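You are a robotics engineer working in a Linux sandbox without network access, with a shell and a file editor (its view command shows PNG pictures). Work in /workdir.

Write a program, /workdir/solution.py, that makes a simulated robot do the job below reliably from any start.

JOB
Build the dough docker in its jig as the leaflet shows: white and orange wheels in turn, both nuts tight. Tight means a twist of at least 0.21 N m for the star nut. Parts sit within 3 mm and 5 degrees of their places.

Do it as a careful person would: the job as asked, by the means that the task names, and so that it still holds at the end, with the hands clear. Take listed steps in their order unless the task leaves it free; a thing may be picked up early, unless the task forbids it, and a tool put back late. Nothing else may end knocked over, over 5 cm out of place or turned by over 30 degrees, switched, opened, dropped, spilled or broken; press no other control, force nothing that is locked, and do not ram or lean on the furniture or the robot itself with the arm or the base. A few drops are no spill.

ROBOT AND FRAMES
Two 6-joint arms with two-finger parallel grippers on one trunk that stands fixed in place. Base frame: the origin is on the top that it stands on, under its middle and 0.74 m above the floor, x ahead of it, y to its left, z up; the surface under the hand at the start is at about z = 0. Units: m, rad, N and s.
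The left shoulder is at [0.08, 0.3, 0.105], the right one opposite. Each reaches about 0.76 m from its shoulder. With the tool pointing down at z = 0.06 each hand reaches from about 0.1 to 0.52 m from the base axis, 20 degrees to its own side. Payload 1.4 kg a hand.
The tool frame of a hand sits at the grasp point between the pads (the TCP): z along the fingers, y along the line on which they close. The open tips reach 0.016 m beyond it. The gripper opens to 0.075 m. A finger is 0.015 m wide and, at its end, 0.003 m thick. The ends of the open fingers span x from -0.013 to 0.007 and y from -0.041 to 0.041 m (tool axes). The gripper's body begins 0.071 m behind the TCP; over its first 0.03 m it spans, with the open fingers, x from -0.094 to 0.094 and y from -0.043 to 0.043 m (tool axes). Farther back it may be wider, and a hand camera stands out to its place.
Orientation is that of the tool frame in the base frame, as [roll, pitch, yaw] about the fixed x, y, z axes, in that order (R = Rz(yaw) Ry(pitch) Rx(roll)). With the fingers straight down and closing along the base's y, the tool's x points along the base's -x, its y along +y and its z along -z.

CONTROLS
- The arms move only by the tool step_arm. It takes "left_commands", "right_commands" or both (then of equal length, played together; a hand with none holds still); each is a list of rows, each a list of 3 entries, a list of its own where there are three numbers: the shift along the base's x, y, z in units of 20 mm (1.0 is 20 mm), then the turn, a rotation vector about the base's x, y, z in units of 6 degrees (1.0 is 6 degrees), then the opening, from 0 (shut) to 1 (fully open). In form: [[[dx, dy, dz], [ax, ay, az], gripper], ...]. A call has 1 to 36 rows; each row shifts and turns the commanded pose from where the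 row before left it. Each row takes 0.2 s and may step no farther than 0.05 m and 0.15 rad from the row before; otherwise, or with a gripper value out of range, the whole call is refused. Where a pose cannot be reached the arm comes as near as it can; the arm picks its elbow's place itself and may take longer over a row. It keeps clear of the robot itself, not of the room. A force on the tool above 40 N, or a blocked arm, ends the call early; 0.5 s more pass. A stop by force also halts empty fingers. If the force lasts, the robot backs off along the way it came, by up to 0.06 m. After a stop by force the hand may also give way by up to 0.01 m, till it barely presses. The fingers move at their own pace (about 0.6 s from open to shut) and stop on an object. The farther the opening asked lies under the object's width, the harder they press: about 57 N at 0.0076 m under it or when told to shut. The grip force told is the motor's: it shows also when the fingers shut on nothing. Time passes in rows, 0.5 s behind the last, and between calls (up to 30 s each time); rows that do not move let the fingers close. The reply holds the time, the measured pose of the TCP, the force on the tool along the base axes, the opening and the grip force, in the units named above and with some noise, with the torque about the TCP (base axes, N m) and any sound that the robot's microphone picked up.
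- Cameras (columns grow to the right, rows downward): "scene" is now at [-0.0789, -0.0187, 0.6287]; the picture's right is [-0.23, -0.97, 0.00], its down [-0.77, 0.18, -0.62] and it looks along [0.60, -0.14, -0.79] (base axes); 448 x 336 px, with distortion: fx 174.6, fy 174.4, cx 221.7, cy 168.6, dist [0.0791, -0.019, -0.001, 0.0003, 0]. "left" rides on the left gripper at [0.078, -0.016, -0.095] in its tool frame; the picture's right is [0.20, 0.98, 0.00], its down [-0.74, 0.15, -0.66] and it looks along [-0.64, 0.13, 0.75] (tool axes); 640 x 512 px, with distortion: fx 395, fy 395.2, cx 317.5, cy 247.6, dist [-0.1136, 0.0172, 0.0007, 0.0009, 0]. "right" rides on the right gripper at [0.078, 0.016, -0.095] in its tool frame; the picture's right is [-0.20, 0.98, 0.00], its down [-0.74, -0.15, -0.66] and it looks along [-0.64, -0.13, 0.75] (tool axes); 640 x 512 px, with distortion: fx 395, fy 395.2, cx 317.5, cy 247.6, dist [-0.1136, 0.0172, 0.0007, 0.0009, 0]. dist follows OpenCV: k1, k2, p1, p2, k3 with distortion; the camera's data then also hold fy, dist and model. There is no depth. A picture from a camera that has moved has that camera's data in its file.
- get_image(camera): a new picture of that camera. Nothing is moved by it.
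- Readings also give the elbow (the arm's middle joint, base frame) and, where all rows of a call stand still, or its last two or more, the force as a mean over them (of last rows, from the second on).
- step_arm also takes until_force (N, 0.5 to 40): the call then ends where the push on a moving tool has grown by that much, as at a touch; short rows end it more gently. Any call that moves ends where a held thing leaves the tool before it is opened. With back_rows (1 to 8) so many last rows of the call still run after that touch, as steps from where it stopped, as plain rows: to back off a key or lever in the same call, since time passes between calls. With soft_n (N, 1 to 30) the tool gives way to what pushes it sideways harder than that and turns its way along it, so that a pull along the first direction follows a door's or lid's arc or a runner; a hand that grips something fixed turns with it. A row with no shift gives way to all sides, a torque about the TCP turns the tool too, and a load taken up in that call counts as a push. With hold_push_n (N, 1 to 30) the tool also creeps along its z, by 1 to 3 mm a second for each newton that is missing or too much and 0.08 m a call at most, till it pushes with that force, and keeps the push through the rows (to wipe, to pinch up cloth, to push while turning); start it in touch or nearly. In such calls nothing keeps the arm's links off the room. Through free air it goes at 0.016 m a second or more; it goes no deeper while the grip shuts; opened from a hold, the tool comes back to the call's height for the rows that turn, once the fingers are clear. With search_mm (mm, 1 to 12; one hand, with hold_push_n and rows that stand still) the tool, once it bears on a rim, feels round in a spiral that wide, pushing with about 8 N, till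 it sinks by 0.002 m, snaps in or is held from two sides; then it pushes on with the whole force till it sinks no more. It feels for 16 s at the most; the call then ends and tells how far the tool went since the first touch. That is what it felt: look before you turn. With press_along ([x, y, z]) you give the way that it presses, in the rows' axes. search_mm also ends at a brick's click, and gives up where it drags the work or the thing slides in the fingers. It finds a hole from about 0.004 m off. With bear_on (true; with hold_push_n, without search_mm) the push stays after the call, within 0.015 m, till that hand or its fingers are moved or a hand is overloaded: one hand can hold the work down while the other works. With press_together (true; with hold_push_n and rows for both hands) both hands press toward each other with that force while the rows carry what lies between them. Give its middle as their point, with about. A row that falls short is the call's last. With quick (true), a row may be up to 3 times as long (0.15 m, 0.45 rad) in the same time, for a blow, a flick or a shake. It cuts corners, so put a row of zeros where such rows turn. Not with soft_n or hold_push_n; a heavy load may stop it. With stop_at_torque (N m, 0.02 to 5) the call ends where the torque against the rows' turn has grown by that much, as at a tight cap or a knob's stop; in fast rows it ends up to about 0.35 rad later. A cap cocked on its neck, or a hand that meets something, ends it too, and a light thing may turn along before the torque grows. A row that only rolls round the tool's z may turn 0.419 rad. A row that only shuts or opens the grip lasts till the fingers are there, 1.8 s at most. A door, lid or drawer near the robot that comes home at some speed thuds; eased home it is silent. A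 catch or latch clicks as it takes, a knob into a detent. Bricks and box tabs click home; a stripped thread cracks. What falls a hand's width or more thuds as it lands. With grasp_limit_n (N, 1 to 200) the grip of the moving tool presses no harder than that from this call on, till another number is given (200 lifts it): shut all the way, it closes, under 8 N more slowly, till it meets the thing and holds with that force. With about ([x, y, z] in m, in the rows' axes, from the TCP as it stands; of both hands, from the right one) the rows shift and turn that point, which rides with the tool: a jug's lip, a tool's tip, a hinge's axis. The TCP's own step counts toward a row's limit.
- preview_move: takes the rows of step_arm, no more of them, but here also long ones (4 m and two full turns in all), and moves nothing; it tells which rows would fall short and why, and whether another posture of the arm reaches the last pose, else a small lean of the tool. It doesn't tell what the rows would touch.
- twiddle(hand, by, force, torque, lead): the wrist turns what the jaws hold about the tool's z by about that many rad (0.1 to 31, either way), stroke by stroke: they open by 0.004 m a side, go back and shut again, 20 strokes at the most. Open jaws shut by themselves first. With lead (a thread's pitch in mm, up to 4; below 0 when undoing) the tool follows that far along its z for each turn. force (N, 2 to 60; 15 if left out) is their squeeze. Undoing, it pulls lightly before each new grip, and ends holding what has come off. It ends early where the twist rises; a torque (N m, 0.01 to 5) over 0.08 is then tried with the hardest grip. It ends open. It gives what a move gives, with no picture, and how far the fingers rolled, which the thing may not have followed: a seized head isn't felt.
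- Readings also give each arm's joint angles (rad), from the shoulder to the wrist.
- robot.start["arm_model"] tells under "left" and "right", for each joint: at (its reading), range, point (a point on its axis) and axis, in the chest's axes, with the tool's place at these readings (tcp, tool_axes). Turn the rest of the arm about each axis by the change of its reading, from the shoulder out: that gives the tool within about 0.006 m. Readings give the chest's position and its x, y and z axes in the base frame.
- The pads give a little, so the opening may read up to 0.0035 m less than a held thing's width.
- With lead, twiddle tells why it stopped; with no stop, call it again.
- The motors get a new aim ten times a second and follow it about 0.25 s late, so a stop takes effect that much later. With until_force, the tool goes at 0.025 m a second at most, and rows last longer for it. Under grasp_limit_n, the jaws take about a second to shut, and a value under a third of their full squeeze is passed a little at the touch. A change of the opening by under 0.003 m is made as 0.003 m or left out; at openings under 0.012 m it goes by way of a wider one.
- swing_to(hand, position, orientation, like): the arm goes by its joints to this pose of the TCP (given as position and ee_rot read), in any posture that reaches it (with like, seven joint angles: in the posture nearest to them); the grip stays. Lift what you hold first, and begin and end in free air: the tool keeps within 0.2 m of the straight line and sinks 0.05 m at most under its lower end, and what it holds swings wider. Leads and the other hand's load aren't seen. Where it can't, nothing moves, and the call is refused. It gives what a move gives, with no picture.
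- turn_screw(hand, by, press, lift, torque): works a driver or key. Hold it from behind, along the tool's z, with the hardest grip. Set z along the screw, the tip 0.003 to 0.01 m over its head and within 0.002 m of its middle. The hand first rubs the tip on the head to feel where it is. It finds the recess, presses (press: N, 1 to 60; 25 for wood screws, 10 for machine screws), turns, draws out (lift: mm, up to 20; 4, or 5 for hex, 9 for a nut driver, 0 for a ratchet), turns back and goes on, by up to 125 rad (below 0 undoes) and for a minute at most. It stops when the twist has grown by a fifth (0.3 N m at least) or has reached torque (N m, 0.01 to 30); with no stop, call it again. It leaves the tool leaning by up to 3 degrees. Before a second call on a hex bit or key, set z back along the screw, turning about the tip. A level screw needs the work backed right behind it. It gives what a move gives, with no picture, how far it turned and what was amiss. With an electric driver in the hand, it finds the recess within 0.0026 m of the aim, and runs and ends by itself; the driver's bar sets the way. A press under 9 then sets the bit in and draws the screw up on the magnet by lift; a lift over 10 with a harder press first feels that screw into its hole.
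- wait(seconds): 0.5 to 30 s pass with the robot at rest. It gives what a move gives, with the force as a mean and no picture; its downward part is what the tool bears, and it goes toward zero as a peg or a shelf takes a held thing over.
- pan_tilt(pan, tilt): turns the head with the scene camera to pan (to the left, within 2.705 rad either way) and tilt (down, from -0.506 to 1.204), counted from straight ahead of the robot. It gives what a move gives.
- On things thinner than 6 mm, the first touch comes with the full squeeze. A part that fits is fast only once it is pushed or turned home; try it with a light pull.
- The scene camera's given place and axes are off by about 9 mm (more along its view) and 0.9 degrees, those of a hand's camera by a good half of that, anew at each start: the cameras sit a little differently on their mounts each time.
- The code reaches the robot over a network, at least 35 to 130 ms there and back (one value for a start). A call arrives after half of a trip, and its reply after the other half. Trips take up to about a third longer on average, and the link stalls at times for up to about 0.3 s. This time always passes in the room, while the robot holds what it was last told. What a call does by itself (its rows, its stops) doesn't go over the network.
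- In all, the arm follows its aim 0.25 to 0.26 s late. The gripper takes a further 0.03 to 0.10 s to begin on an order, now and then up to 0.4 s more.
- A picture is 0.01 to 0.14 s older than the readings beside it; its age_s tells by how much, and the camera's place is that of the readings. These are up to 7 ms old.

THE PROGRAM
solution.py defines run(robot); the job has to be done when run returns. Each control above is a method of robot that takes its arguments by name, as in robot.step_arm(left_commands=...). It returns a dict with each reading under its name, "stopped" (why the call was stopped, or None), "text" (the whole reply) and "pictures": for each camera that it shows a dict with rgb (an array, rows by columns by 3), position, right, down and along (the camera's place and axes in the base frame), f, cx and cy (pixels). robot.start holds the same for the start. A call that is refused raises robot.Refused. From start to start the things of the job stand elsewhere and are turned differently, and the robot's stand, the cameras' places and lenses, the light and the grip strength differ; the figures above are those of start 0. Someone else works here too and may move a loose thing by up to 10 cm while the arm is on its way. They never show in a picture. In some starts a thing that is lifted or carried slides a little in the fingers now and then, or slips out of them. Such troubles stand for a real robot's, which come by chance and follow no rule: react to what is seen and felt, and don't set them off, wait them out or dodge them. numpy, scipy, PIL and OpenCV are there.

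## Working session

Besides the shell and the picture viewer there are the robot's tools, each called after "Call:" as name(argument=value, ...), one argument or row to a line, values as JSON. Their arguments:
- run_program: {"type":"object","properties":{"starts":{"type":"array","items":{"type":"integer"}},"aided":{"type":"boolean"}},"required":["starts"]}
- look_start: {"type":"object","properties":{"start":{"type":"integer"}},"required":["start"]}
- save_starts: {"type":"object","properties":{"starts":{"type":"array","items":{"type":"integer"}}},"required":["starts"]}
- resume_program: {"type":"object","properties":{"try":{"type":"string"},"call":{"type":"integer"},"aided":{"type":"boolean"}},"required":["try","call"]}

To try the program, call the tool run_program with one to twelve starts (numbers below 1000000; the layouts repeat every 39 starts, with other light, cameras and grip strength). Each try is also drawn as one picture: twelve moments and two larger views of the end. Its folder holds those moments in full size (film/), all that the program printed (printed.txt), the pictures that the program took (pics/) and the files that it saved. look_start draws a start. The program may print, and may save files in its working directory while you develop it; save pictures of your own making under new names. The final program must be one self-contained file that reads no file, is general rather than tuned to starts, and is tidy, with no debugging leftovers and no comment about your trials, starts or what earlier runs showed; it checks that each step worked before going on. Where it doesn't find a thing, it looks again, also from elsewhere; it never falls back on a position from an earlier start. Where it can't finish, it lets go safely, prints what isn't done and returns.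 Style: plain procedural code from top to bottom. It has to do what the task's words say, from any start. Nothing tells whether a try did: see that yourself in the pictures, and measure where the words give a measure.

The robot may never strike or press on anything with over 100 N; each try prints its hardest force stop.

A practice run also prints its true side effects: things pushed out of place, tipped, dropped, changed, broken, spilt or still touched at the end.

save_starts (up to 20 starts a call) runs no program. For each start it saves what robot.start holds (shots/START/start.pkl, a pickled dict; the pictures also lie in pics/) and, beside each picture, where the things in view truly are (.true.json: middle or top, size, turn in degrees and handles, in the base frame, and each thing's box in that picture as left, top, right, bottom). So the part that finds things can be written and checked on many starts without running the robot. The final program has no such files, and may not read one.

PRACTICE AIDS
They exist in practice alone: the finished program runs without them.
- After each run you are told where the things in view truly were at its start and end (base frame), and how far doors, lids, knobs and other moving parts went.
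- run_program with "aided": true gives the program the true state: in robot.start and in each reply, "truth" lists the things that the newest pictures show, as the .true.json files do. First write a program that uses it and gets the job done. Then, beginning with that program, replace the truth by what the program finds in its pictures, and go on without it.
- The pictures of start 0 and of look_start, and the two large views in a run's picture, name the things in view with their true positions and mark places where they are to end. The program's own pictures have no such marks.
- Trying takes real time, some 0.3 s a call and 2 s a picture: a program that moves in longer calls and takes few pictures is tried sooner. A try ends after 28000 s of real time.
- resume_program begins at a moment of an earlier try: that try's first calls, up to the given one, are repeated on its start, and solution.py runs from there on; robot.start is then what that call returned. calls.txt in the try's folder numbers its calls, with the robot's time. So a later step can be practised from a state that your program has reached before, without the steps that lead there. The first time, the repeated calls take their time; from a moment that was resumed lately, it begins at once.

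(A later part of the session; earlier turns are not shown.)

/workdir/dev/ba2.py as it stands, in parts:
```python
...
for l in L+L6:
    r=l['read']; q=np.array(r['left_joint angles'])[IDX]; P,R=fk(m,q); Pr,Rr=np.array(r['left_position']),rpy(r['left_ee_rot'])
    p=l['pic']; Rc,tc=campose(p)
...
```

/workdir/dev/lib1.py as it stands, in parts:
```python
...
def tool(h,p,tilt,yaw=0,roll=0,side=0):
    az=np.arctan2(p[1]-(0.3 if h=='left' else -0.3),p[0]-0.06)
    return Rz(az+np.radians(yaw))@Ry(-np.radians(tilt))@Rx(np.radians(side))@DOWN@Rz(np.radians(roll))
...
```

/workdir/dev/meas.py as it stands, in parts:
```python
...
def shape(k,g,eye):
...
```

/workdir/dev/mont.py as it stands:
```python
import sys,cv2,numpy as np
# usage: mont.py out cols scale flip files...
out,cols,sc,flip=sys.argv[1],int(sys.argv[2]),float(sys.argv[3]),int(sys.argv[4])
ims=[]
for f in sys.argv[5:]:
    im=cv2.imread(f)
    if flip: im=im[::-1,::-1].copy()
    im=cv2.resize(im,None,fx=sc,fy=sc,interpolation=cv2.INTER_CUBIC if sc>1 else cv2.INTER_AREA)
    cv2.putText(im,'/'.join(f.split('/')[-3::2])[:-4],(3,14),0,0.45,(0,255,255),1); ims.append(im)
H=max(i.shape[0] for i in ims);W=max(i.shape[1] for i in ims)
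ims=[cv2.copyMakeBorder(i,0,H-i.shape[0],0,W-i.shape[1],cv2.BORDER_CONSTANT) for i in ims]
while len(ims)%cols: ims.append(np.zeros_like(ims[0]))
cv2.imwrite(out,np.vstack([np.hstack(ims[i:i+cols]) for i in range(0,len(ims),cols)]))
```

View /workdir/dev/m.png

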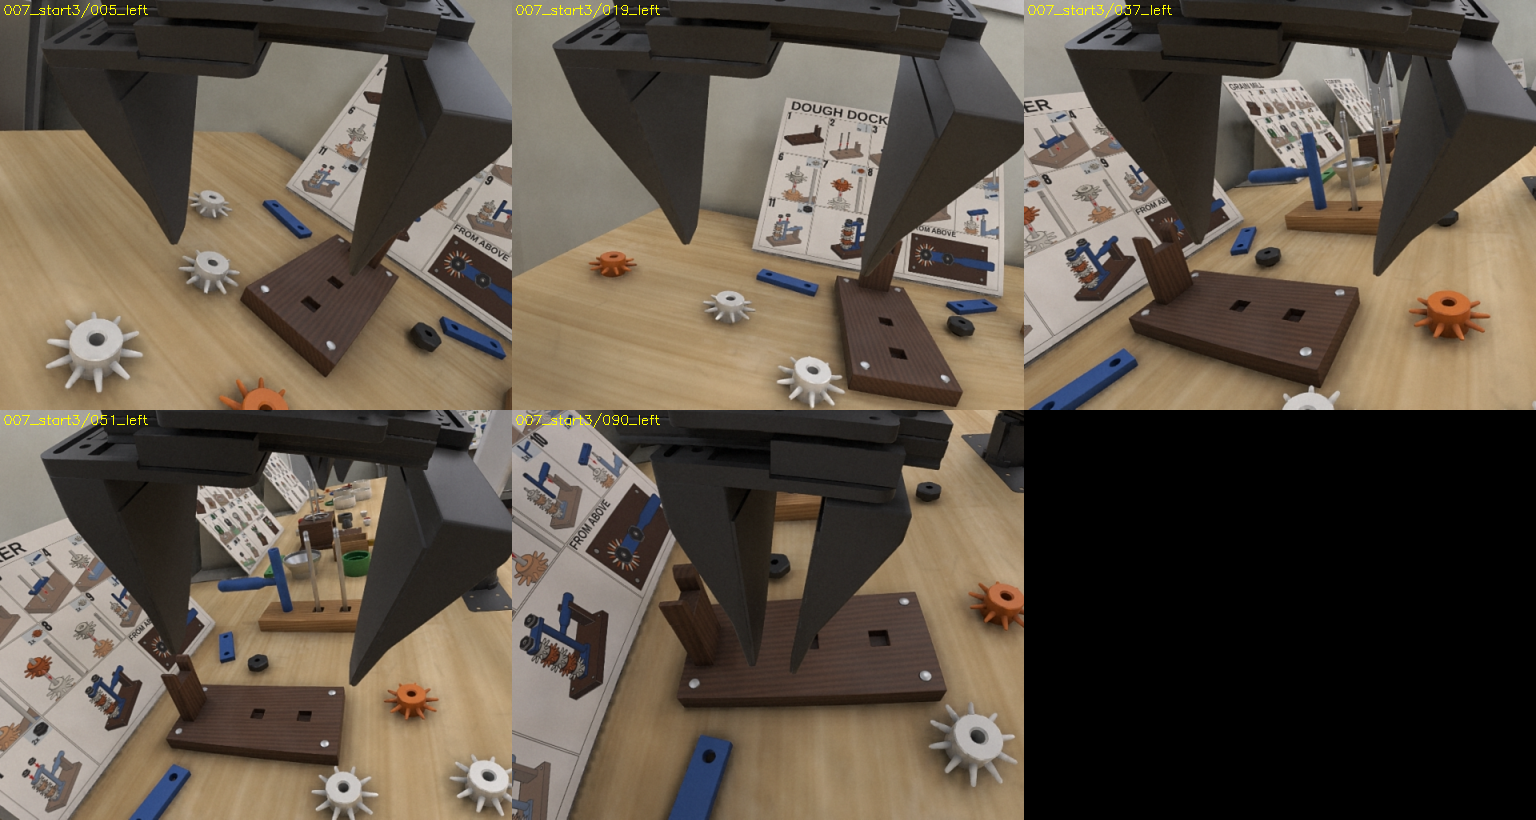

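```bash
cd /workdir; mkdir -p src; cat > src/a_kin.py <<'EOF'
import numpy as np
import cv2
from scipy.spatial.transform import Rotation

DEG = np.pi / 180
X, Y, Z = np.eye(3)
HANDS = ("left", "right")

# ---------------------------------------------------------------- kinematics
# Joint angles are counted about +z, +y, +y, +y, +z, +x from the pose in which the upper arm
# stands upright and the tool points ahead. A pose is a 4 x 4 matrix, lengths are in metres.

BASE = {"left": np.array([0.06, 0.3, 0.0]), "right": np.array([0.06, -0.3, 0.0])}
SIGNS = {"left": np.array([-1, 1, 1, 1, 1, -1]), "right": np.array([1, 1, 1, 1, -1, 1])}
AXES = np.array([Z, Y, Y, Y, Z, X])
LINKS = np.array([[0, 0, 0], [0.02, 0, 0.105], [0, 0, 0.264], [0.245, 0, 0.06], [0.074, 0, 0], [0, 0, 0]])
WRIST = np.array([-0.044, 0, -0.1663])
TOOL_AT_ZERO = np.array([-Z, Y, X]).T
LOW = np.array([-2.58, -1.536, -1.535, -1.536, -1.535, -2.059])
HIGH = np.array([2.58, 2.059, 1.483, 1.536, 1.535, 2.059])


def turn(axis, angle):
    """Rotation matrices about a unit axis, for one angle or an array of them."""
    k = np.cross(np.eye(3), axis)
    angle = np.asarray(angle, float)[..., None, None]
    return np.eye(3) + np.sin(angle) * k + (1 - np.cos(angle)) * (k @ k)


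def pose(position=(0, 0, 0), rotation=np.eye(3)):
    position, rotation = np.asarray(position, float), np.asarray(rotation, float)
    out = np.zeros(np.broadcast_shapes(position.shape[:-1], rotation.shape[:-2]) + (4, 4))
    out[..., :3, :3], out[..., :3, 3], out[..., 3, 3] = rotation, position, 1
    return out


def inverse(t):
    back = np.swapaxes(t[..., :3, :3], -1, -2)
    return pose(-(back @ t[..., :3, 3:])[..., 0], back)


def apply(t, points):
    return np.asarray(points, float) @ np.swapaxes(t[..., :3, :3], -1, -2) + t[..., None, :3, 3].reshape(
        t.shape[:-2] + (1,) * (np.ndim(points) > 1) + (3,))


def rotvec(rotation):
    return Rotation.from_matrix(rotation).as_rotvec()


def rotmat(vector):
    return Rotation.from_rotvec(vector).as_matrix()


def chain(hand, q):
    """Tool pose, joint places and joint axes for joint angles of shape (..., 6)."""
    q = np.asarray(q, float)
    rotation, place, places, axes = np.eye(3), BASE[hand] + np.zeros(q.shape[:-1] + (3,)), [], []
    for i in range(6):
        place = place + rotation @ LINKS[i]
        rotation = rotation @ turn(AXES[i], q[..., i])
        places.append(place)
        axes.append(rotation @ AXES[i])
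    rotation = rotation @ TOOL_AT_ZERO
    return pose(place - rotation @ WRIST, rotation), np.stack(places, -2), np.stack(axes, -2)


def forward(hand, q):
    return chain(hand, q)[0]


def backward(hand, tool):
    """Joint angles (elbow up) for tool poses; NaN where the arm is too short."""
    wrist = tool[..., :3, 3] + tool[..., :3, :3] @ WRIST - BASE[hand]
    q1 = np.arctan2(wrist[..., 1], wrist[..., 0])
    m = turn(Z, -q1) @ tool[..., :3, :3] @ TOOL_AT_ZERO.T
    pitch = np.arctan2(-m[..., 2, 0], m[..., 0, 0])
    q5 = np.arcsin(np.clip(m[..., 1, 0], -1, 1))
    q6 = np.arctan2(-m[..., 1, 2], m[..., 1, 1])
    ahead = np.hypot(wrist[..., 0], wrist[..., 1]) - LINKS[1, 0] - LINKS[4, 0] * np.cos(pitch)
    up = wrist[..., 2] - LINKS[1, 2] + LINKS[4, 0] * np.sin(pitch)
    upper, fore = LINKS[2, 2], np.linalg.norm(LINKS[3])
    cosine = (ahead ** 2 + up ** 2 - upper ** 2 - fore ** 2) / (2 * upper * fore)
    bend = np.arccos(np.where(np.abs(cosine) < 1, cosine, np.nan))
    q2 = np.arctan2(ahead, up) - np.arctan2(fore * np.sin(bend), upper + fore * np.cos(bend))
    q3 = bend - np.arctan2(LINKS[3, 0], LINKS[3, 2])
    return np.stack([q1, q2, q3, pitch - q2 - q3, q5, q6], -1)


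def joint_margin(q):
    return np.nan_to_num(np.minimum(q - LOW, HIGH - q).min(-1), nan=-9)


def read_pose(reply, hand):
    return pose(reply[hand + "_position"], Rotation.from_euler("xyz", reply[hand + "_ee_rot"]).as_matrix())


def read_joints(reply, hand):
    return SIGNS[hand] * (np.delete(reply[hand + "_joint angles"], 2) - [0, 0, np.pi / 2, 0, np.pi / 2, 0])
EOF
cat > dev/t1.py <<'EOF'
import sys,pickle; sys.path.insert(0,'src')
from a_kin import *
np.set_printoptions(precision=3,suppress=True,linewidth=200)
L=pickle.load(open('runs/007_start3/log.pkl','rb'))
print(L['mov'][5]['read'])
E=[]
for m in L['mov']:
    r=m['read']; T=read_pose(r,'left'); q=read_joints(r,'left'); F=forward('left',q)
    E.append(np.r_[(T[:3,3]-F[:3,3])*1000,rotvec(T[:3,:3]@F[:3,:3].T)/DEG,(backward('left',T)-q)/DEG])
E=np.array(E); print(E.mean(0),E.std(0),sep='\n')
for s in (0,5,17):
  d=pickle.load(open(f'shots/{s}/start.pkl','rb'))
  for h in HANDS: print((backward(h,read_pose(d,h))-read_joints(d,h))/DEG)
print(d['arm_model']['left'])
EOF
python3 dev/t1.py; cat runs/007_start3/calls.txt | head -12; python3 -c "
import pickle;d=pickle.load(open('/workdir/shots/3/start.pkl','rb'));print(d['text'][:1500]); print(d.keys())"
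```

```text
{'stopped': None, 'time_s': 11.2, 'left_position': [0.2799, -0.0044, 0.2152], 'left_ee_rot': [-2.569, 0.133, -2.503], 'left_contact_force': [-1.6, 1.2, -2.2], 'left_mean force': [-2.13, 0.94, -2.26], 'left_moment': [-0.01, -0.03, 0.07], 'left_width': 0.0751, 'left_finger_force': 0.0, 'left_joint angles': [0.862, -0.08, 0.0, 1.677, 0.962, 1.644, 1.44], 'left_elbow': [0.0588, 0.3012, 0.3681], 'right_position': [0.2973, -0.3999, 0.2002], 'right_ee_rot': [-3.133, 0.508, 2.742], 'right_contact_force': [0.8, 0.9, 1.2], 'right_mean force': [1.41, 0.43, 1.77], 'right_moment': [-0.02, 0.05, -0.05], 'right_width': 0.0751, 'right_finger_force': 0.1, 'right_joint angles': [-0.393, -0.314, 0.0, 1.82, 1.127, 1.581, 0.005], 'right_elbow': [0.0029, -0.276, 0.3559], "left joints allow a turn about the tool's z of": [3.665, -0.524], 'chest position': [-0.0001, 0.0, 0.1052], 'chest axes': [[1.0, 0.0, 0.0], [0.0, 1.0, 0.0], [0.0, 0.0, 1.0]]}
[-0.027  0.018  0.026  0.003  0.006 -0.015 -0.005 -0.001 -0.014  0.021 -0.008  0.007]
[0.196 0.237 0.266 0.058 0.058 0.055 0.047 0.047 0.062 0.059 0.063 0.055]
[-0.06  -0.03   0.117 -0.128  0.007 -0.037]
[-0.048  0.058 -0.086  0.046 -0.107 -0.08 ]
[-0.003 -0.113  0.142 -0.071  0.014 -0.037]
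[-0.002  0.048  0.027 -0.119 -0.007 -0.025]
[ 0.01   0.023  0.033  0.01  -0.032 -0.082]
[-0.026 -0.046  0.039 -0.034 -0.006 -0.049]
{'at': [-1.08943, 0.39514, 0.0, 1.41686, 1.33553, 1.57359, -1.06727], 'range': [[-2.58309, 3.01942], [-1.53589, 2.05949], [0.0, 0.0], [0.03491, 3.05433], [-1.53589, 1.53589], [0.03491, 3.10669], [-2.05949, 2.05949]], 'point': [[0.06, 0.3, -0.0409], [0.0693, 0.3177, 0.0], [0.0693, 0.3177, 0.0], [0.1163, 0.4078, 0.2437], [0.2331, 0.6314, 0.2434], [0.2512, 0.666, 0.1692], [0.2327, 0.6308, 0.1341]], 'axis': [[0.0, 0.0, -1.0], [-0.8864, 0.463, 0.0], [0.0, 0.0, 0.0], [-0.8864, 0.463, 0.0], [-0.8864, 0.463, 0.0], [0.463, 0.8863, -0.0061], [0.0053, 0.0041, 1.0]], 'slides': [False, False, False, False, False, False, False], 'tcp': [0.188, 0.6293, 0.0033], 'tool_axes': [[-0.9997, -0.0221, 0.0054], [-0.0221, 0.9998, -0.004], [-0.0053, -0.0041, -1.0]]}
1 2.4 s step_arm
2 4.5 s step_arm
3 7.3 s step_arm
4 7.3 s get_image
5 9.1 s step_arm
6 9.2 s get_image
7 11.2 s step_arm
8 11.2 s get_image
9 13.2 s step_arm
10 13.2 s get_image
11 15.6 s step_arm
12 15.7 s get_image
time_s: 0.0
left_position: [0.4003, 0.2921, 0.115]
left_ee_rot: [-3.122, 0.004, -3.134]
left_contact_force: [0.6, -0.4, 0.2]
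left_moment: [0.0, -0.01, 0.0]
left_width: 0.0751
left_finger_force: 0.1
left_joint angles: [0.01, 0.436, 0.0, 1.332, 1.372, 1.552, 0.019]
left_elbow: [0.1909, 0.2989, 0.3438]
right_position: [0.3989, -0.292, 0.1226]
right_ee_rot: [3.119, -0.01, 3.138]
right_contact_force: [-1.0, 0.5, -0.1]
right_moment: [0.0, -0.04, -0.02]
right_width: 0.0751
right_finger_force: 0.1
right_joint angles: [0.01, 0.445, 0.0, 1.29, 1.417, 1.548, 0.014]
right_elbow: [0.1939, -0.298, 0.3431]
chest position: [-0.0001, 0.0, 0.1052]
chest axes: [[1.0, 0.0, 0.0], [0.0, 1.0, 0.0], [0.0, 0.0, 1.0]]
dict_keys(['stopped', 'text', 'time_s', 'left_position', 'left_ee_rot', 'left_contact_force', 'left_moment', 'left_width', 'left_finger_force', 'left_joint angles', 'left_elbow', 'right_position', 'right_ee_rot', 'right_contact_force', 'right_moment', 'right_width', 'right_finger_force', 'right_joint angles', 'right_elbow', 'chest position', 'chest axes', 'pictures', 'arm_model'])
```

```bash
cd /workdir; cat > dev/x_ctl.py <<'EOF'
import pickle
LOG=[]; CMD={}; S={}
DOWN=np.diag([-1.,1,-1])
def rows_to(h,qs,g):
    rows=[]
    for q in qs:
        T=forward(h,q); P=CMD[h]
        rows.append([((T[:3,3]-P[:3,3])/0.02).tolist(),(rotvec(T[:3,:3]@P[:3,:3].T)/(6*DEG)).tolist(),g]); CMD[h]=T
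    return rows
def step(robot,h,qs,g=1.0,tag='',**kw):
    r=robot.step_arm(**{h+'_commands':rows_to(h,qs,g)},**kw)
    q=backward(h,read_pose(r,h)); LOG.append(dict(tag=tag,c=np.array(qs[-1]),q=q,r={k:v for k,v in r.items() if k not in('pictures','truth')})); return q,r
def run(robot):
    np.set_printoptions(precision=2,suppress=True,linewidth=200)
    h='left'
    T=pose([0.33,0.3,0.16],turn(Y,-25*DEG)@DOWN)
    rp=Rotation.from_matrix(T[:3,:3]).as_euler('xyz').tolist()
    r=robot.swing_to(hand=h,position=T[:3,3].tolist(),orientation=rp)
    c=backward(h,T); CMD[h]=T
    print('swing',(backward(h,read_pose(r,h))-c)/DEG, r['time_s'], r['text'][:200].split('time_s')[0])
    q,r=step(robot,h,[c]*2); print('still',(q-c)/DEG)
    c0=c.copy()
    # creep all joints up, down in small steps
    for sgn,n,d in((1,3,1.0),(1,8,0.15),(-1,14,0.3),(-1,6,0.1),(1,3,1.3),(1,5,0.05)):
        for i in range(n):
            c=c+sgn*d*DEG; q,r=step(robot,h,[c],tag='creep'); print(sgn*d,(c-c0)[0]/DEG,(q-c)/DEG,(q-c0)/DEG,r['time_s'])
    r=robot.wait(seconds=3); print('wait',(backward(h,read_pose(r,h))-c)/DEG)
    # force stop on the table
    T=pose([0.30,0.42,0.04],turn(Y,-15*DEG)@DOWN); c1=backward(h,T)
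    q,r=step(robot,h,list(np.linspace(c,c1,12)[1:])+[c1]*2,g=0.0); print('above',(q-c1)/DEG,r['left_contact_force'])
    T=pose([0.30,0.42,-0.04],turn(Y,-15*DEG)@DOWN); c2=backward(h,T)
    q,r=step(robot,h,list(np.linspace(c1,c2,17)[1:]),g=0.0,until_force=6); print(r['text'].split('time_s')[0],r['stopped'],r['left_position'],r['left_contact_force'])
    for i in range(2):
        r=robot.wait(seconds=1); print(r['left_position'],r['left_contact_force'])
    for i in range(8):
        r=robot.step_arm(left_commands=[[[0,0,0.2],[0,0,0],0.0]]); print('up',r['left_position'],r['left_contact_force'],r['left_ee_rot'])
    pickle.dump(LOG,open('log.pkl','wb'))
EOF
cat src/a_kin.py dev/x_ctl.py > solution.py; python3 - <<'EOF'
import json,glob
for f in glob.glob('/workdir/shots/3/pics/*left.json'): print(open(f).read()[:900])
EOF
```

```text
{"position": [0.3219, 0.2773, 0.2097], "right": [-0.2093, 0.9777, -0.0192], "down": [0.7357, 0.1703, 0.6556], "along": [0.6442, 0.1231, -0.7549], "f": 395.0, "cx": 317.5, "cy": 247.6, "fy": 395.2, "dist": [-0.1136, 0.0172, 0.0007, 0.0009, 0], "model": "radial", "age_s": 0.051}
```

Call:
run_program(
  starts=[3],
  aided=true,
)

```text
start 3: the program ran to its end; ended at 51 s after 54 calls; force stops 0; side effects: none; picture: runs/008_start3/film.png
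truly, at the start (base frame, m): long bolt middle [0.283, -0.194, 0.083], turned -96.0 degrees; side arm middle [0.448, 0.145, 0.004], turned -102.0 degrees; long bolt middle [0.328, -0.198, 0.083], turned -96.0 degrees; side arm middle [0.477, -0.127, 0.004], turned -66.0 degrees; pin wheel middle [0.15, 0.093, 0.011], turned -151.0 degrees; pin wheel middle [0.202, -0.003, 0.011], turned -69.0 degrees; pin wheel middle [0.348, 0.201, 0.011], turned -120.0 degrees; pin wheel middle [0.382, 0.361, 0.011], turned -29.0 degrees; pin wheel middle [0.266, 0.112, 0.011], turned 3.0 degrees; docker handle middle [0.439, -0.209, 0.078], turned -96.0 degrees; star nut middle [0.211, -0.198, 0.008], turned 159.0 degrees; star nut middle [0.402, -0.073, 0.008], turned -102.0 degrees; bolt rack middle [0.343, -0.199, 0.035], turned -96.0 degrees; hopper middle [0.39, -0.415, 0.023], turned -90.0 degrees; burr housing middle [0.27, -0.4, 0.019], turned -90.0 degrees; bridge middle [0.48, -0.485, 0.005], turned -90.0 degrees
truly, at the end (base frame, m): long bolt middle [0.283, -0.194, 0.083], turned -96.0 degrees; side arm middle [0.448, 0.145, 0.004], turned -102.0 degrees; long bolt middle [0.328, -0.198, 0.083], turned -96.0 degrees; side arm middle [0.477, -0.127, 0.004], turned -66.0 degrees; pin wheel middle [0.15, 0.093, 0.011], turned -151.0 degrees; pin wheel middle [0.202, -0.003, 0.011], turned -69.0 degrees; pin wheel middle [0.348, 0.201, 0.011], turned -120.0 degrees; pin wheel middle [0.382, 0.361, 0.011], turned -29.0 degrees; pin wheel middle [0.266, 0.112, 0.011], turned 3.0 degrees; docker handle middle [0.439, -0.209, 0.078], turned -96.0 degrees; star nut middle [0.211, -0.198, 0.008], turned 159.0 degrees; star nut middle [0.402, -0.073, 0.008], turned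 -102.0 degrees; bolt rack middle [0.343, -0.199, 0.035], turned -96.0 degrees; hopper middle [0.39, -0.415, 0.023], turned -90.0 degrees; burr housing middle [0.27, -0.4, 0.019], turned -90.0 degrees; bridge middle [0.48, -0.485, 0.005], turned -90.0 degrees
8
-0.3 0.3000000000000009 [0.51 0.91 1.27 1.32 0.94 0.92] [0.81 1.21 1.57 1.62 1.24 1.22] 20.7
-0.3 8.94531004161614e-16 [0.5  1.12 1.29 1.49 1.04 0.82] [0.5  1.12 1.29 1.49 1.04 0.82] 21.4
-0.1 -0.0999999999999991 [0.39 0.9  1.24 1.27 0.86 0.72] [0.29 0.8  1.14 1.17 0.76 0.62] 22.2
-0.1 -0.19999999999999912 [0.5  1.01 1.23 1.34 0.84 0.83] [0.3  0.81 1.03 1.14 0.64 0.63] 23.0
-0.1 -0.2999999999999991 [0.57 1.05 1.27 1.35 0.8  0.85] [0.27 0.75 0.97 1.05 0.5  0.55] 23.7
-0.1 -0.39999999999999913 [0.44 1.13 1.11 1.43 0.87 0.73] [0.04 0.73 0.71 1.03 0.47 0.33] 24.6
-0.1 -0.4999999999999991 [0.45 1.07 1.05 1.57 0.97 0.54] [-0.05  0.57  0.55  1.07  0.47  0.04] 25.3
-0.1 -0.5999999999999992 [0.59 1.13 1.18 1.52 0.78 0.67] [-0.01  0.53  0.58  0.92  0.18  0.07] 26.1
1.3 0.7000000000000008 [-0.31 -0.08 -0.08  0.2  -0.32 -0.43] [0.39 0.62 0.62 0.9  0.38 0.27] 26.9
1.3 2.000000000000001 [-0.47 -0.98 -0.72 -1.15 -1.09 -1.03] [1.53 1.02 1.28 0.85 0.91 0.97] 27.6
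1.3 3.3000000000000007 [-0.39 -0.82 -0.83 -1.35 -1.15 -1.  ] [2.91 2.48 2.47 1.95 2.15 2.3 ] 28.5
0.05 3.3500000000000005 [-0.46 -0.88 -0.67 -1.31 -1.1  -0.96] [2.89 2.47 2.68 2.04 2.25 2.39] 29.2
0.05 3.400000000000001 [-0.43 -0.59 -0.7  -1.1  -0.96 -0.97] [2.97 2.81 2.7  2.3  2.44 2.43] 30.2
0.05 3.4500000000000006 [-0.48 -0.63 -0.76 -1.09 -1.01 -1.02] [2.97 2.82 2.69 2.36 2.44 2.43] 30.9
0.05 3.500000000000001 [-0.27 -0.74 -0.74 -1.17 -1.02 -0.83] [3.23 2.76 2.76 2.33 2.48 2.67] 31.7
0.05 3.550000000000001 [-0.3  -0.71 -0.84 -1.14 -1.07 -0.86] [3.25 2.84 2.71 2.41 2.48 2.69] 32.5
wait [-0.31 -0.65 -0.76 -1.17 -0.97 -0.81]
above [-0.38 -0.48 -1.05  1.39  1.1  -0.86] [1.0, -0.9, 1.6]
 stopped in row 9 (left hand): the force on the tool changed by as much as was asked; the commanded pose now lies on the row's line, as far along as the tool got [0.3019, 0.4217, 0.0176] [0.9, -0.8, 3.5]
[0.3019, 0.4216, 0.0177] [-0.6, -1.2, 0.4]
[0.3019, 0.4217, 0.0177] [-0.2, -2.1, 0.0]
up [0.3019, 0.4216, 0.0178] [-0.5, -1.0, -0.7] [3.131, 0.251, -3.133]
up [0.3004, 0.421, 0.0181] [-1.4, -1.0, -1.9] [3.135, 0.246, -3.133]
up [0.3016, 0.4216, 0.0217] [-0.2, -0.1, -1.4] [3.135, 0.244, -3.131]
up [0.3003, 0.4212, 0.0239] [0.4, -0.6, -1.6] [3.138, 0.237, -3.131]
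up [0.3006, 0.421, 0.0274] [0.8, -0.2, -1.7] [3.14, 0.234, -3.131]
up [0.3003, 0.4212, 0.0308] [0.2, -1.3, -1.9] [3.138, 0.237, -3.131]
up [0.3007, 0.4212, 0.0349] [-0.1, -0.6, -1.4] [3.138, 0.239, -3.131]
up [0.3002, 0.4209, 0.0394] [0.7, -0.5, -2.5] [3.138, 0.237, -3.131]
```

```bash
cd /workdir; head -32 runs/008_start3/printed.txt | cut -c1-200
```

```text
swing [-0.37  0.23 -1.08  2.91 -0.96 -0.8 ] 1.2 
still [-0.26  0.16 -0.92  1.22 -0.98 -0.69]
1.0 1.0 [-0.46 -0.79 -0.92  0.33 -1.11 -0.96] [ 0.54  0.21  0.08  1.33 -0.11  0.04] 2.9
1.0 2.0 [-0.45 -0.75 -0.65 -0.7  -1.05 -1.12] [1.55 1.25 1.35 1.3  0.95 0.88] 3.7
1.0 3.0 [-0.46 -0.63 -1.03 -1.33 -1.15 -0.79] [2.54 2.37 1.97 1.67 1.85 2.21] 4.4
0.15 3.15 [-0.47 -0.87 -0.88 -1.32 -1.11 -0.58] [2.68 2.28 2.27 1.83 2.04 2.57] 5.2
0.15 3.3 [-0.5  -0.83 -0.72 -1.35 -1.14 -0.66] [2.8  2.47 2.58 1.95 2.16 2.64] 6.0
0.15 3.4499999999999997 [-0.53 -0.77 -0.75 -1.5  -0.97 -0.86] [2.92 2.68 2.7  1.95 2.48 2.59] 6.8
0.15 3.5999999999999996 [-0.64 -0.78 -0.79 -1.39 -0.88 -0.97] [2.96 2.82 2.81 2.21 2.72 2.63] 7.5
0.15 3.7499999999999996 [-0.73 -0.68 -0.95 -1.17 -0.85 -1.04] [3.02 3.07 2.8  2.58 2.9  2.71] 8.3
0.15 3.9 [-0.5  -0.87 -0.87 -1.3  -0.92 -0.82] [3.4  3.03 3.03 2.6  2.98 3.08] 9.0
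0.15 4.05 [-0.56 -0.99 -0.75 -1.42 -0.85 -0.89] [3.49 3.06 3.3  2.63 3.2  3.16] 9.9
0.15 4.2 [-0.46 -0.54 -0.88 -1.06 -0.71 -1.  ] [3.74 3.66 3.32 3.14 3.49 3.2 ] 10.7
-0.3 3.900000000000001 [-0.28 -0.28 -0.5  -0.81 -0.44 -0.59] [3.62 3.62 3.4  3.09 3.46 3.31] 11.4
-0.3 3.600000000000001 [-0.1   0.03 -0.23 -0.49 -0.14 -0.29] [3.5  3.63 3.37 3.11 3.46 3.31] 12.2
-0.3 3.300000000000001 [ 0.21  0.26  0.01 -0.17  0.04  0.02] [3.51 3.56 3.31 3.13 3.34 3.32] 13.0
-0.3 3.000000000000001 [0.5  0.53 0.29 0.13 0.22 0.3 ] [3.5  3.53 3.29 3.13 3.22 3.3 ] 13.7
-0.3 2.700000000000001 [0.64 0.83 0.59 0.38 0.38 0.68] [3.34 3.53 3.29 3.08 3.08 3.38] 14.5
-0.3 2.400000000000001 [0.57 1.17 0.86 0.68 0.74 0.78] [2.97 3.57 3.26 3.08 3.14 3.18] 15.2
-0.3 2.100000000000001 [0.74 1.43 0.82 0.97 0.82 0.95] [2.84 3.53 2.92 3.07 2.92 3.05] 16.0
-0.3 1.800000000000001 [0.54 1.34 1.06 1.25 0.89 0.76] [2.34 3.14 2.86 3.05 2.69 2.56] 16.8
-0.3 1.5000000000000009 [0.42 1.11 1.3  1.47 1.14 0.71] [1.92 2.61 2.8  2.97 2.64 2.21] 17.5
-0.3 1.2000000000000008 [0.54 1.16 1.21 1.48 0.88 0.66] [1.74 2.36 2.41 2.68 2.08 1.86] 18.3
-0.3 0.9000000000000008 [0.37 0.84 1.4  1.31 1.11 0.88] [1.27 1.74 2.3  2.21 2.01 1.78] 19.1
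-0.3 0.6000000000000009 [0.32 1.04 1.44 1.31 1.26 0.73] [0.92 1.64 2.04 1.91 1.86 1.33] 19.8
-0.3 0.3000000000000009 [0.51 0.91 1.27 1.32 0.94 0.92] [0.81 1.21 1.57 1.62 1.24 1.22] 20.7
-0.3 8.94531004161614e-16 [0.5  1.12 1.29 1.49 1.04 0.82] [0.5  1.12 1.29 1.49 1.04 0.82] 21.4
-0.1 -0.0999999999999991 [0.39 0.9  1.24 1.27 0.86 0.72] [0.29 0.8  1.14 1.17 0.76 0.62] 22.2
-0.1 -0.19999999999999912 [0.5  1.01 1.23 1.34 0.84 0.83] [0.3  0.81 1.03 1.14 0.64 0.63] 23.0
-0.1 -0.2999999999999991 [0.57 1.05 1.27 1.35 0.8  0.85] [0.27 0.75 0.97 1.05 0.5  0.55] 23.7
-0.1 -0.39999999999999913 [0.44 1.13 1.11 1.43 0.87 0.73] [0.04 0.73 0.71 1.03 0.47 0.33] 24.6
-0.1 -0.4999999999999991 [0.45 1.07 1.05 1.57 0.97 0.54] [-0.05  0.57  0.55  1.07  0.47  0.04] 25.3
```

```bash
cd /workdir
python3 dev/mont.py dev/m.png 8 0.36 1 $(for s in $(seq 0 39); do echo shots/$s/pics/000_left.png; done)
```

```text
(no output)
```

View /workdir/dev/m.png

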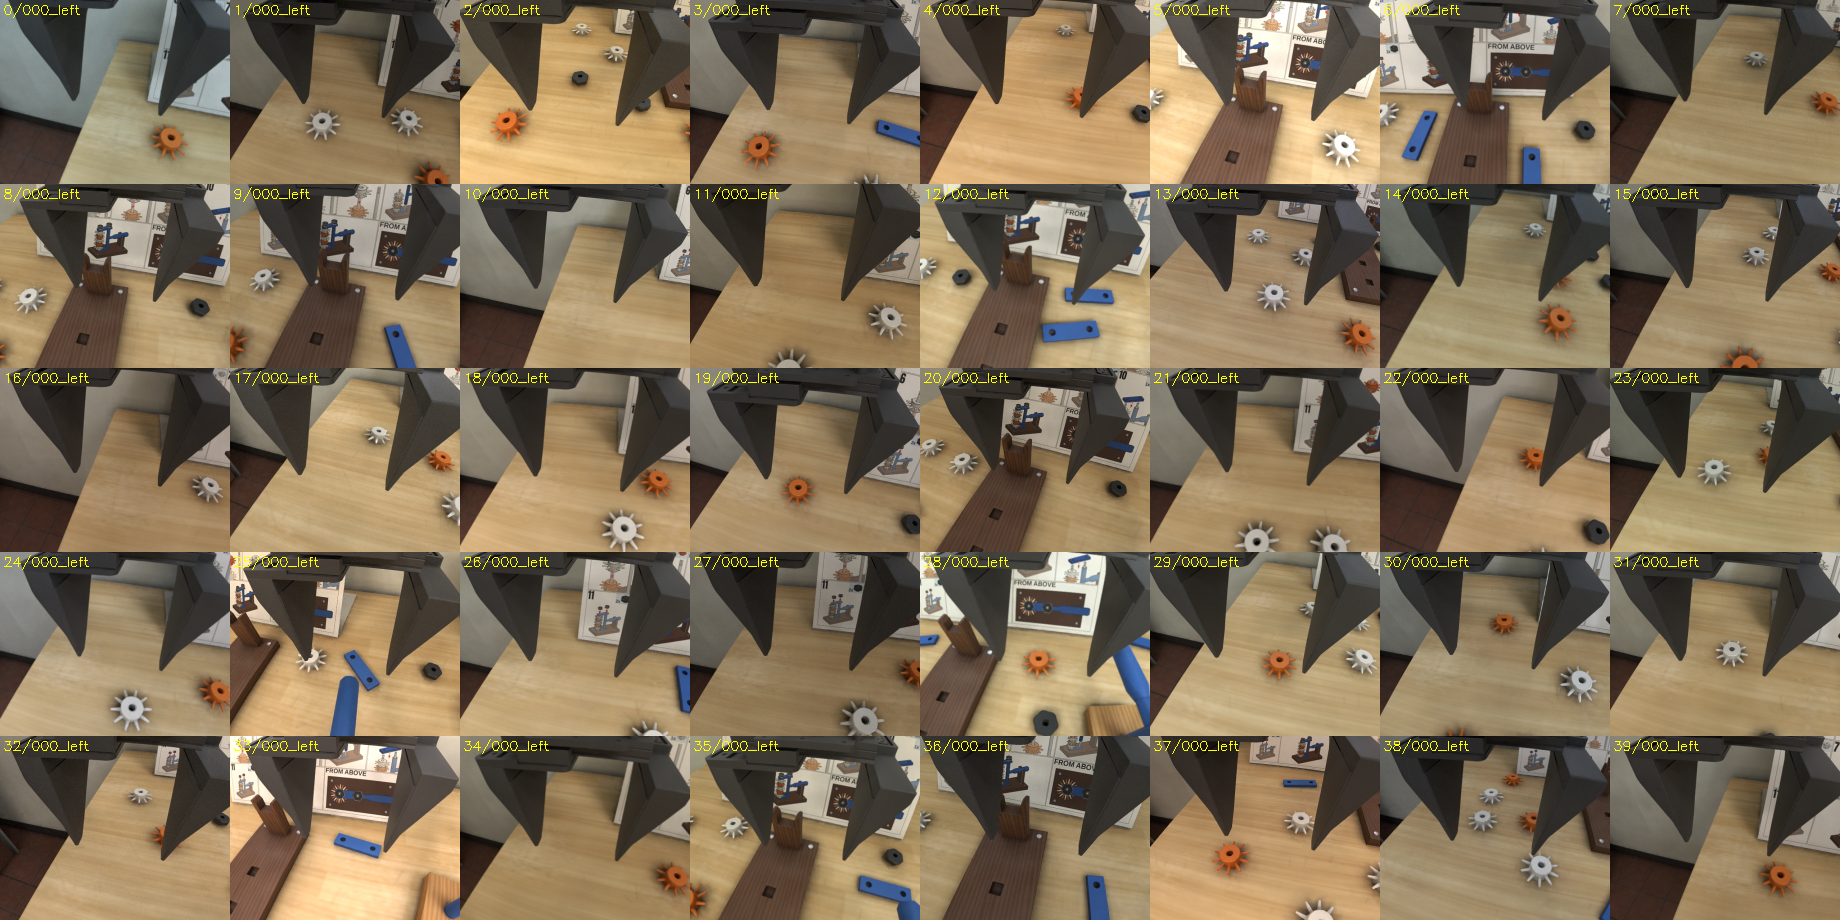

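```bash
cd /workdir; cat dev/meas2.py | cut -c1-260; cat > dev/t2.py <<'EOF'
import sys,pickle; sys.path.insert(0,'src')
from a_kin import *
np.set_printoptions(precision=5,suppress=True,linewidth=200)
for h in HANDS:
  M=[]
  for s in range(40):
    d=pickle.load(open(f'shots/{s}/start.pkl','rb')); p=d['pictures'][h]
    C=pose(p['position'],np.array([p['right'],p['down'],p['along']]).T)
    M.append(inverse(read_pose(d,h))@C)
  M=np.array(M); print(M.mean(0)[:3],M.std(0)[:3],sep='\n')
L=pickle.load(open('runs/007_start3/log.pkl','rb'));M=[]
for l in L['log']:
    p=l['pic']; C=pose(p['position'],np.array([p['right'],p['down'],p['along']]).T)
    if l['h']=='left': M.append(inverse(read_pose(l['read'],'left'))@C)
M=np.array(M); print(M.mean(0)[:3],M.std(0)[:3],sep='\n')
EOF
python3 dev/t2.py
```

```text
import sys; sys.path.insert(0,'dev')
from meas import *
keys=list(G); NT=len(things); NO=len(obs)
# params: off6 fl6 cam6 | geometry | things | per-image dq
def unpack(x): return x[:6],x[6:12],x[12:18],dict(zip(keys,x[18:18+len(keys)])),x[18+len(keys):18+len(keys)+3*NT].reshape(-1,3),x[18+len(keys)+3*NT:].reshape(-1,6)
HY=np.radians([.17,.04,.03,.05,.08,.1])
def cam_(x,i):
    off,fl,cam,g,ps,dq=unpack(x); o=obs[i]
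    P,R=fk(m,o['q']+off+fl*o['g']+dq[i]+(HY*np.sign(o['q']-o['qc']) if o['qc'] is not None else 0))
    return R@o['Rm']@Rot.from_rotvec(cam[3:]).as_matrix(),P+R@(o['tm']+cam[:3])
def pts(x,i,tl,cam=None):
    off,fl,cam_p,g,ps,dq=unpack(x); cam=cam or cam_(x,i); U=[];N=[]
    for j in tl:
        R=Rz(ps[j,2]); t=np.r_[ps[j,:2],0]; E=shape(things[j][0],g,(cam[1]-t)@R*1000); X=E[:,:3]@R.T+t
        u=proj(obs[i]['p'],X,cam); d=proj(obs[i]['p'],X+1e-4*E[:,3:]@R.T,cam)-u; d/=np.linalg.norm(d,axis=1)[:,None]
        U.append(u);N.append(np.c_[-d[:,1],d[:,0]])
    return np.vstack(U),np.vstack(N)
x=np.r_[x0[:18],list(G.values()),np.ravel([t[1] for t in things]),np.zeros(6*NO)]
a=np.radians(-1.35); x[0]=-a; jg=x0[18:21]; n0=18+len(keys)
x[n0:n0+2]=(Rz(a)@np.r_[jg[:2]-[0.06,0.3],0])[:2]+[0.06,0.3]; x[n0+2]=jg[2]+a
prior=x.copy(); prior[:18]=0
sg=np.r_[np.ones(6)*0.05,np.ones(6)*0.001,np.ones(3)*0.006,np.ones(3)*0.01,[2.0]*len(keys),[1,1,1],[0.0004,0.0004,0.05]*(NT-1),np.tile(np.radians([.12,.05,.05,.1,.1,.1]),NO)]
man=[(30,[.266,.112,.022],(302.7,82)),(30,[.348,.201,.022],(584,142)),(31,[.448-.0057,.145-.0269,.008],(269.5,178.5)),(31,[.448+.0057,.145+.0269,.008],(386,175.5)),(30,[.402,-.073,.016],(192,383)),(15,[.202,-.003,.022],(170,194)),(15,[.211,-.198,.016],(183,378
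def r0(y):
    z=x.copy(); z[:18]=y[:18]; H=y[21]; R=Rz(y[20]); S=np.array([[a*.0853,b*.0361,H+.0014] for a in(-1,1) for b in(-1,1)])@R.T+[y[18],y[19],0]
    return np.r_[np.concatenate([(proj(o['p'],S[o['ids']],cam_(z,i))-o['uv']).ravel() for i,o in enumerate(obs)]),np.concatenate([proj(obs[i]['p'],[X],cam_(z,i))[0]-u for i,X,u in man]),y[:18]/sg[:18]]
rr=least_squares(r0,np.r_[x[:18],x[n0:n0+3],0.016],x_scale=0.01); y=rr.x; print(y[18:]*1000,rr.fun[-32:-18]); x[:18]=y[:18]; x[n0:n0+3]=y[18:21]; x[18+keys.index('H')]=y[21]*1000
fm=[fmask(o['p']) for o in obs]
for it,r in enumerate((5,4,4,3,3,2.5,2,2,2)):
    A=np.diag(1/sg**2); b=(prior-x)/sg**2; es=[]
    for i,o in enumerate(obs):
        cam=cam_(x,i); ps=unpack(x)[4]
        tl=[j for j in range(NT) if (c:=(np.r_[ps[j,:2],0.01]-cam[1])@cam[0])[2]>0.05 and abs(c[0]/c[2])<0.9 and abs(c[1]/c[2])<0.7 and (j==0 or np.linalg.norm(c)<0.33)]
        u,n=pts(x,i,tl); d,ok=find(o['p'],u,n,r); ui=np.clip(u.round().astype(int),0,[639,511]); ok&=(u>6).all(1)&(u<[633,505]).all(1)&(fm[i][ui[:,1],ui[:,0]]==0)
        idx=list(range(n0))+[n0+3*j+k for j in tl for k in range(3)]+list(range(n0+3*NT+6*i,n0+3*NT+6*i+6)); J=[]
        for k in idx:
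            h=1e-3 if 18<=k<n0 else 1e-6; y=x.copy(); y[k]+=h; J.append(((pts(y,i,tl,cam if 18<=k<n0+3*NT else None)[0]-u)*n).sum(1)/h)
        J=np.array(J).T[ok]; d=d[ok]; w=1/(1+(d/(r/4))**2)**(1 if it<4 else 2)/0.5**2; A[np.ix_(idx,idx)]+=J.T@(J*w[:,None]); b[idx]+=J.T@(w*d); es+=list(d)
        o['dbg']=(u[ok],n[ok],d)
    x+=np.linalg.solve(A,b); print(it,len(es),np.median(np.abs(es)))
off,fl,cam,g,ps,dq=unpack(x); sd=np.sqrt(np.diag(np.linalg.inv(A)))
print(np.degrees(off),np.degrees(fl),cam[:3]*1000,np.degrees(cam[3:])); print({k:round(float(v),2) for (k,v),s in zip(g.items(),sd[18:])})
print(ps[0]*1000); print((ps-[t[1] for t in things])[1:]*[1000,1000,57.3]); print(np.degrees(dq).std(0))
pickle.dump((x,[cam_(x,i) for i in range(NO)],g,ps,off,fl,cam),open('dev/obs3.pkl','wb'))
ims=[]
for k in (15,30,29,31):
    im=cv2.resize(obs[k]['p']['rgb'][:330],None,fx=1.5,fy=1.5,interpolation=cv2.INTER_CUBIC)
    for u,n,d in zip(*obs[k]['dbg']): cv2.circle(im,tuple(((u+0.5)*1.5-0.5).round().astype(int)),1,(0,255,0) if abs(d)<0.6 else (255,0,0),-1)
    ims.append(im)
wr('dev/m.png',grid(ims,2))
[[ 0.2028  -0.73855 -0.64295  0.07782]
 [ 0.97921  0.15297  0.13315 -0.01608]
 [ 0.00001 -0.65658  0.75426 -0.09458]]
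[[0.00103 0.00065 0.00078 0.0002 ]
 [0.00023 0.00096 0.00103 0.00017]
 [0.00096 0.00076 0.00067 0.00015]]
[[-0.20323 -0.73847 -0.64295  0.07789]
 [ 0.97913 -0.15332 -0.13344  0.01618]
 [-0.00004 -0.65665  0.75419 -0.09532]]
[[0.00096 0.0006  0.00066 0.00041]
 [0.0002  0.00105 0.00098 0.00033]
 [0.00107 0.00065 0.00057 0.00027]]
[[ 0.20232 -0.73884 -0.64281  0.07797]
 [ 0.97933  0.15278  0.13266 -0.0162 ]
 [ 0.0002  -0.65635  0.75446 -0.09449]]
[[0.00072 0.00053 0.00052 0.00018]
 [0.00016 0.00073 0.00105 0.00024]
 [0.00106 0.00055 0.00048 0.00019]]
```

```bash
cd /workdir; grep -n "'g'\|grav\|mass" dev/ba*.py | cut -c1-330 | head; python3 - <<'EOF'
import pickle,numpy as np
np.set_printoptions(precision=3,suppress=True,linewidth=200)
x,cams,g,ps,off,fl,cam=pickle.load(open('dev/obs3.pkl','rb'))
print(np.degrees(off),np.degrees(fl),cam[:3]*1000,np.degrees(cam[3:])); print({k:round(float(v),2) for k,v in g.items()})
EOF
python3 - <<'EOF'
import json,glob,collections
c=collections.defaultdict(list)
for f in glob.glob('/workdir/shots/*/pics/*.true.json'):
    for t in json.load(open(f))['things']: c[t['name']].append((t['centre'],t['size']))
for n,v in c.items():
    ys=[a[0][1] for a in v]; xs=[a[0][0] for a in v]; print(n,len(v),v[0][1],'x %.2f..%.2f y %.2f..%.2f'%(min(xs),max(xs),min(ys),max(ys)))
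EOF
```

```text
dev/ba2.py:24:def grav(q):
dev/ba2.py:28:for o in obs: o['g']=grav(o['q'])
dev/ba2.py:34:        P,R=fk(m,o['q']+off+fl*o['g']+bl*np.tanh(o['g']/0.05)+sc*(o['q']-[0,0.3,1.3,1,1.57,0]))
dev/ba3.py:8:    P,R=fk(m,o['q']+off+fl*o['g']+bl*np.tanh(o['g']/0.05)+sc*(o['q']-[0,0.3,1.3,1,1.57,0]))
dev/ba3.py:22:    print(e.mean(0).round(1),e.std(0).round(1),len(e),o['g'].round(2),None if o['qc'] is None else np.degrees(o['q']-o['qc']).round(1))
dev/ba4.py:13:        P,R=fk(m,o['q']+off+fl*o['g']+bl*np.tanh(o['g']/0.05)+hy*np.sign(o['q']-o['qc']))
[ 0.877  0.621 -1.621  0.881  2.964  0.099] [ 0.    -0.005  0.199  0.039 -0.027 -0.029] [-0.912  2.639 -4.402] [-0.09  -0.109 -0.152]
{'L': 196.53, 'W': 95.77, 'H': 17.6, 'sx': 85.49, 'sy': 36.1, 'sr': 3.93, 'sz': 1.42, 'p1': -58.51, 'p2': -3.56, 'ps': 15.17, 'f0': 72.97, 'f1': 88.3, 'fw': 39.56, 'hub': 14.87, 'bore': 4.44, 'pr0': 2.22, 'pr1': 1.56, 'hp': 27.53, 'hr': 4.73, 'aL': 81.59, 'aW': 23.69, 'n0': 15.25, 'n1': -0.66, 'nh': 3.18}
long bolt 240 [0.014, 0.014, 0.15] x 0.15..0.41 y -0.37..0.22
side arm 234 [0.082, 0.024, 0.008] x 0.15..0.56 y -0.39..0.61
pin wheel 564 [0.057, 0.055, 0.022] x 0.08..0.53 y -0.16..0.78
docker handle 114 [0.022, 0.13, 0.112] x 0.29..0.52 y -0.36..0.22
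star nut 234 [0.032, 0.032, 0.016] x 0.07..0.52 y -0.35..0.64
bolt rack 63 [0.068, 0.17, 0.07] x 0.23..0.42 y -0.36..0.20
hopper 93 [0.088, 0.088, 0.046] x 0.39..0.39 y -0.52..-0.12
burr housing 45 [0.06, 0.06, 0.038] x 0.27..0.27 y -0.50..-0.10
bridge 96 [0.128, 0.026, 0.01] x 0.48..0.48 y -0.58..-0.09
dough docker leaflet 27 [0.42, 0.193, 0.265] x 0.59..0.63 y -0.07..0.37
thumb nut 93 [0.026, 0.026, 0.014] x 0.38..0.38 y -0.62..-0.12
grain mill leaflet 45 [0.42, 0.193, 0.265] x 0.63..0.63 y -0.65..-0.25
ring burr 21 [0.051, 0.051, 0.024] x 0.32..0.32 y -0.46..-0.46
flour bin 39 [0.06, 0.1, 0.046] x 0.28..0.28 y -0.60..-0.10
spindle 12 [0.018, 0.018, 0.134] x 0.41..0.41 y -0.52..-0.52
```

```bash
cd /workdir; python3 - <<'EOF'
import cv2,numpy as np
fs=['shots/33/pics/000_left.png','shots/5/pics/000_right.png','runs/007_start3/pics/090_left.png']
ims=[]
for f in fs:
    im=cv2.imread(f)[::-1,::-1][:380].astype(np.float32); im=np.clip((im/np.percentile(im[:100],90)*0.8),0,1)**0.8*255
    ims.append(cv2.resize(im.astype(np.uint8),None,fx=1.5,fy=1.5,interpolation=cv2.INTER_CUBIC))
ims.append(ims[0]*0)
cv2.imwrite('dev/m.png',np.vstack([np.hstack(ims[:2]),np.hstack(ims[2:])]))
EOF
```

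```text
(no output)
```

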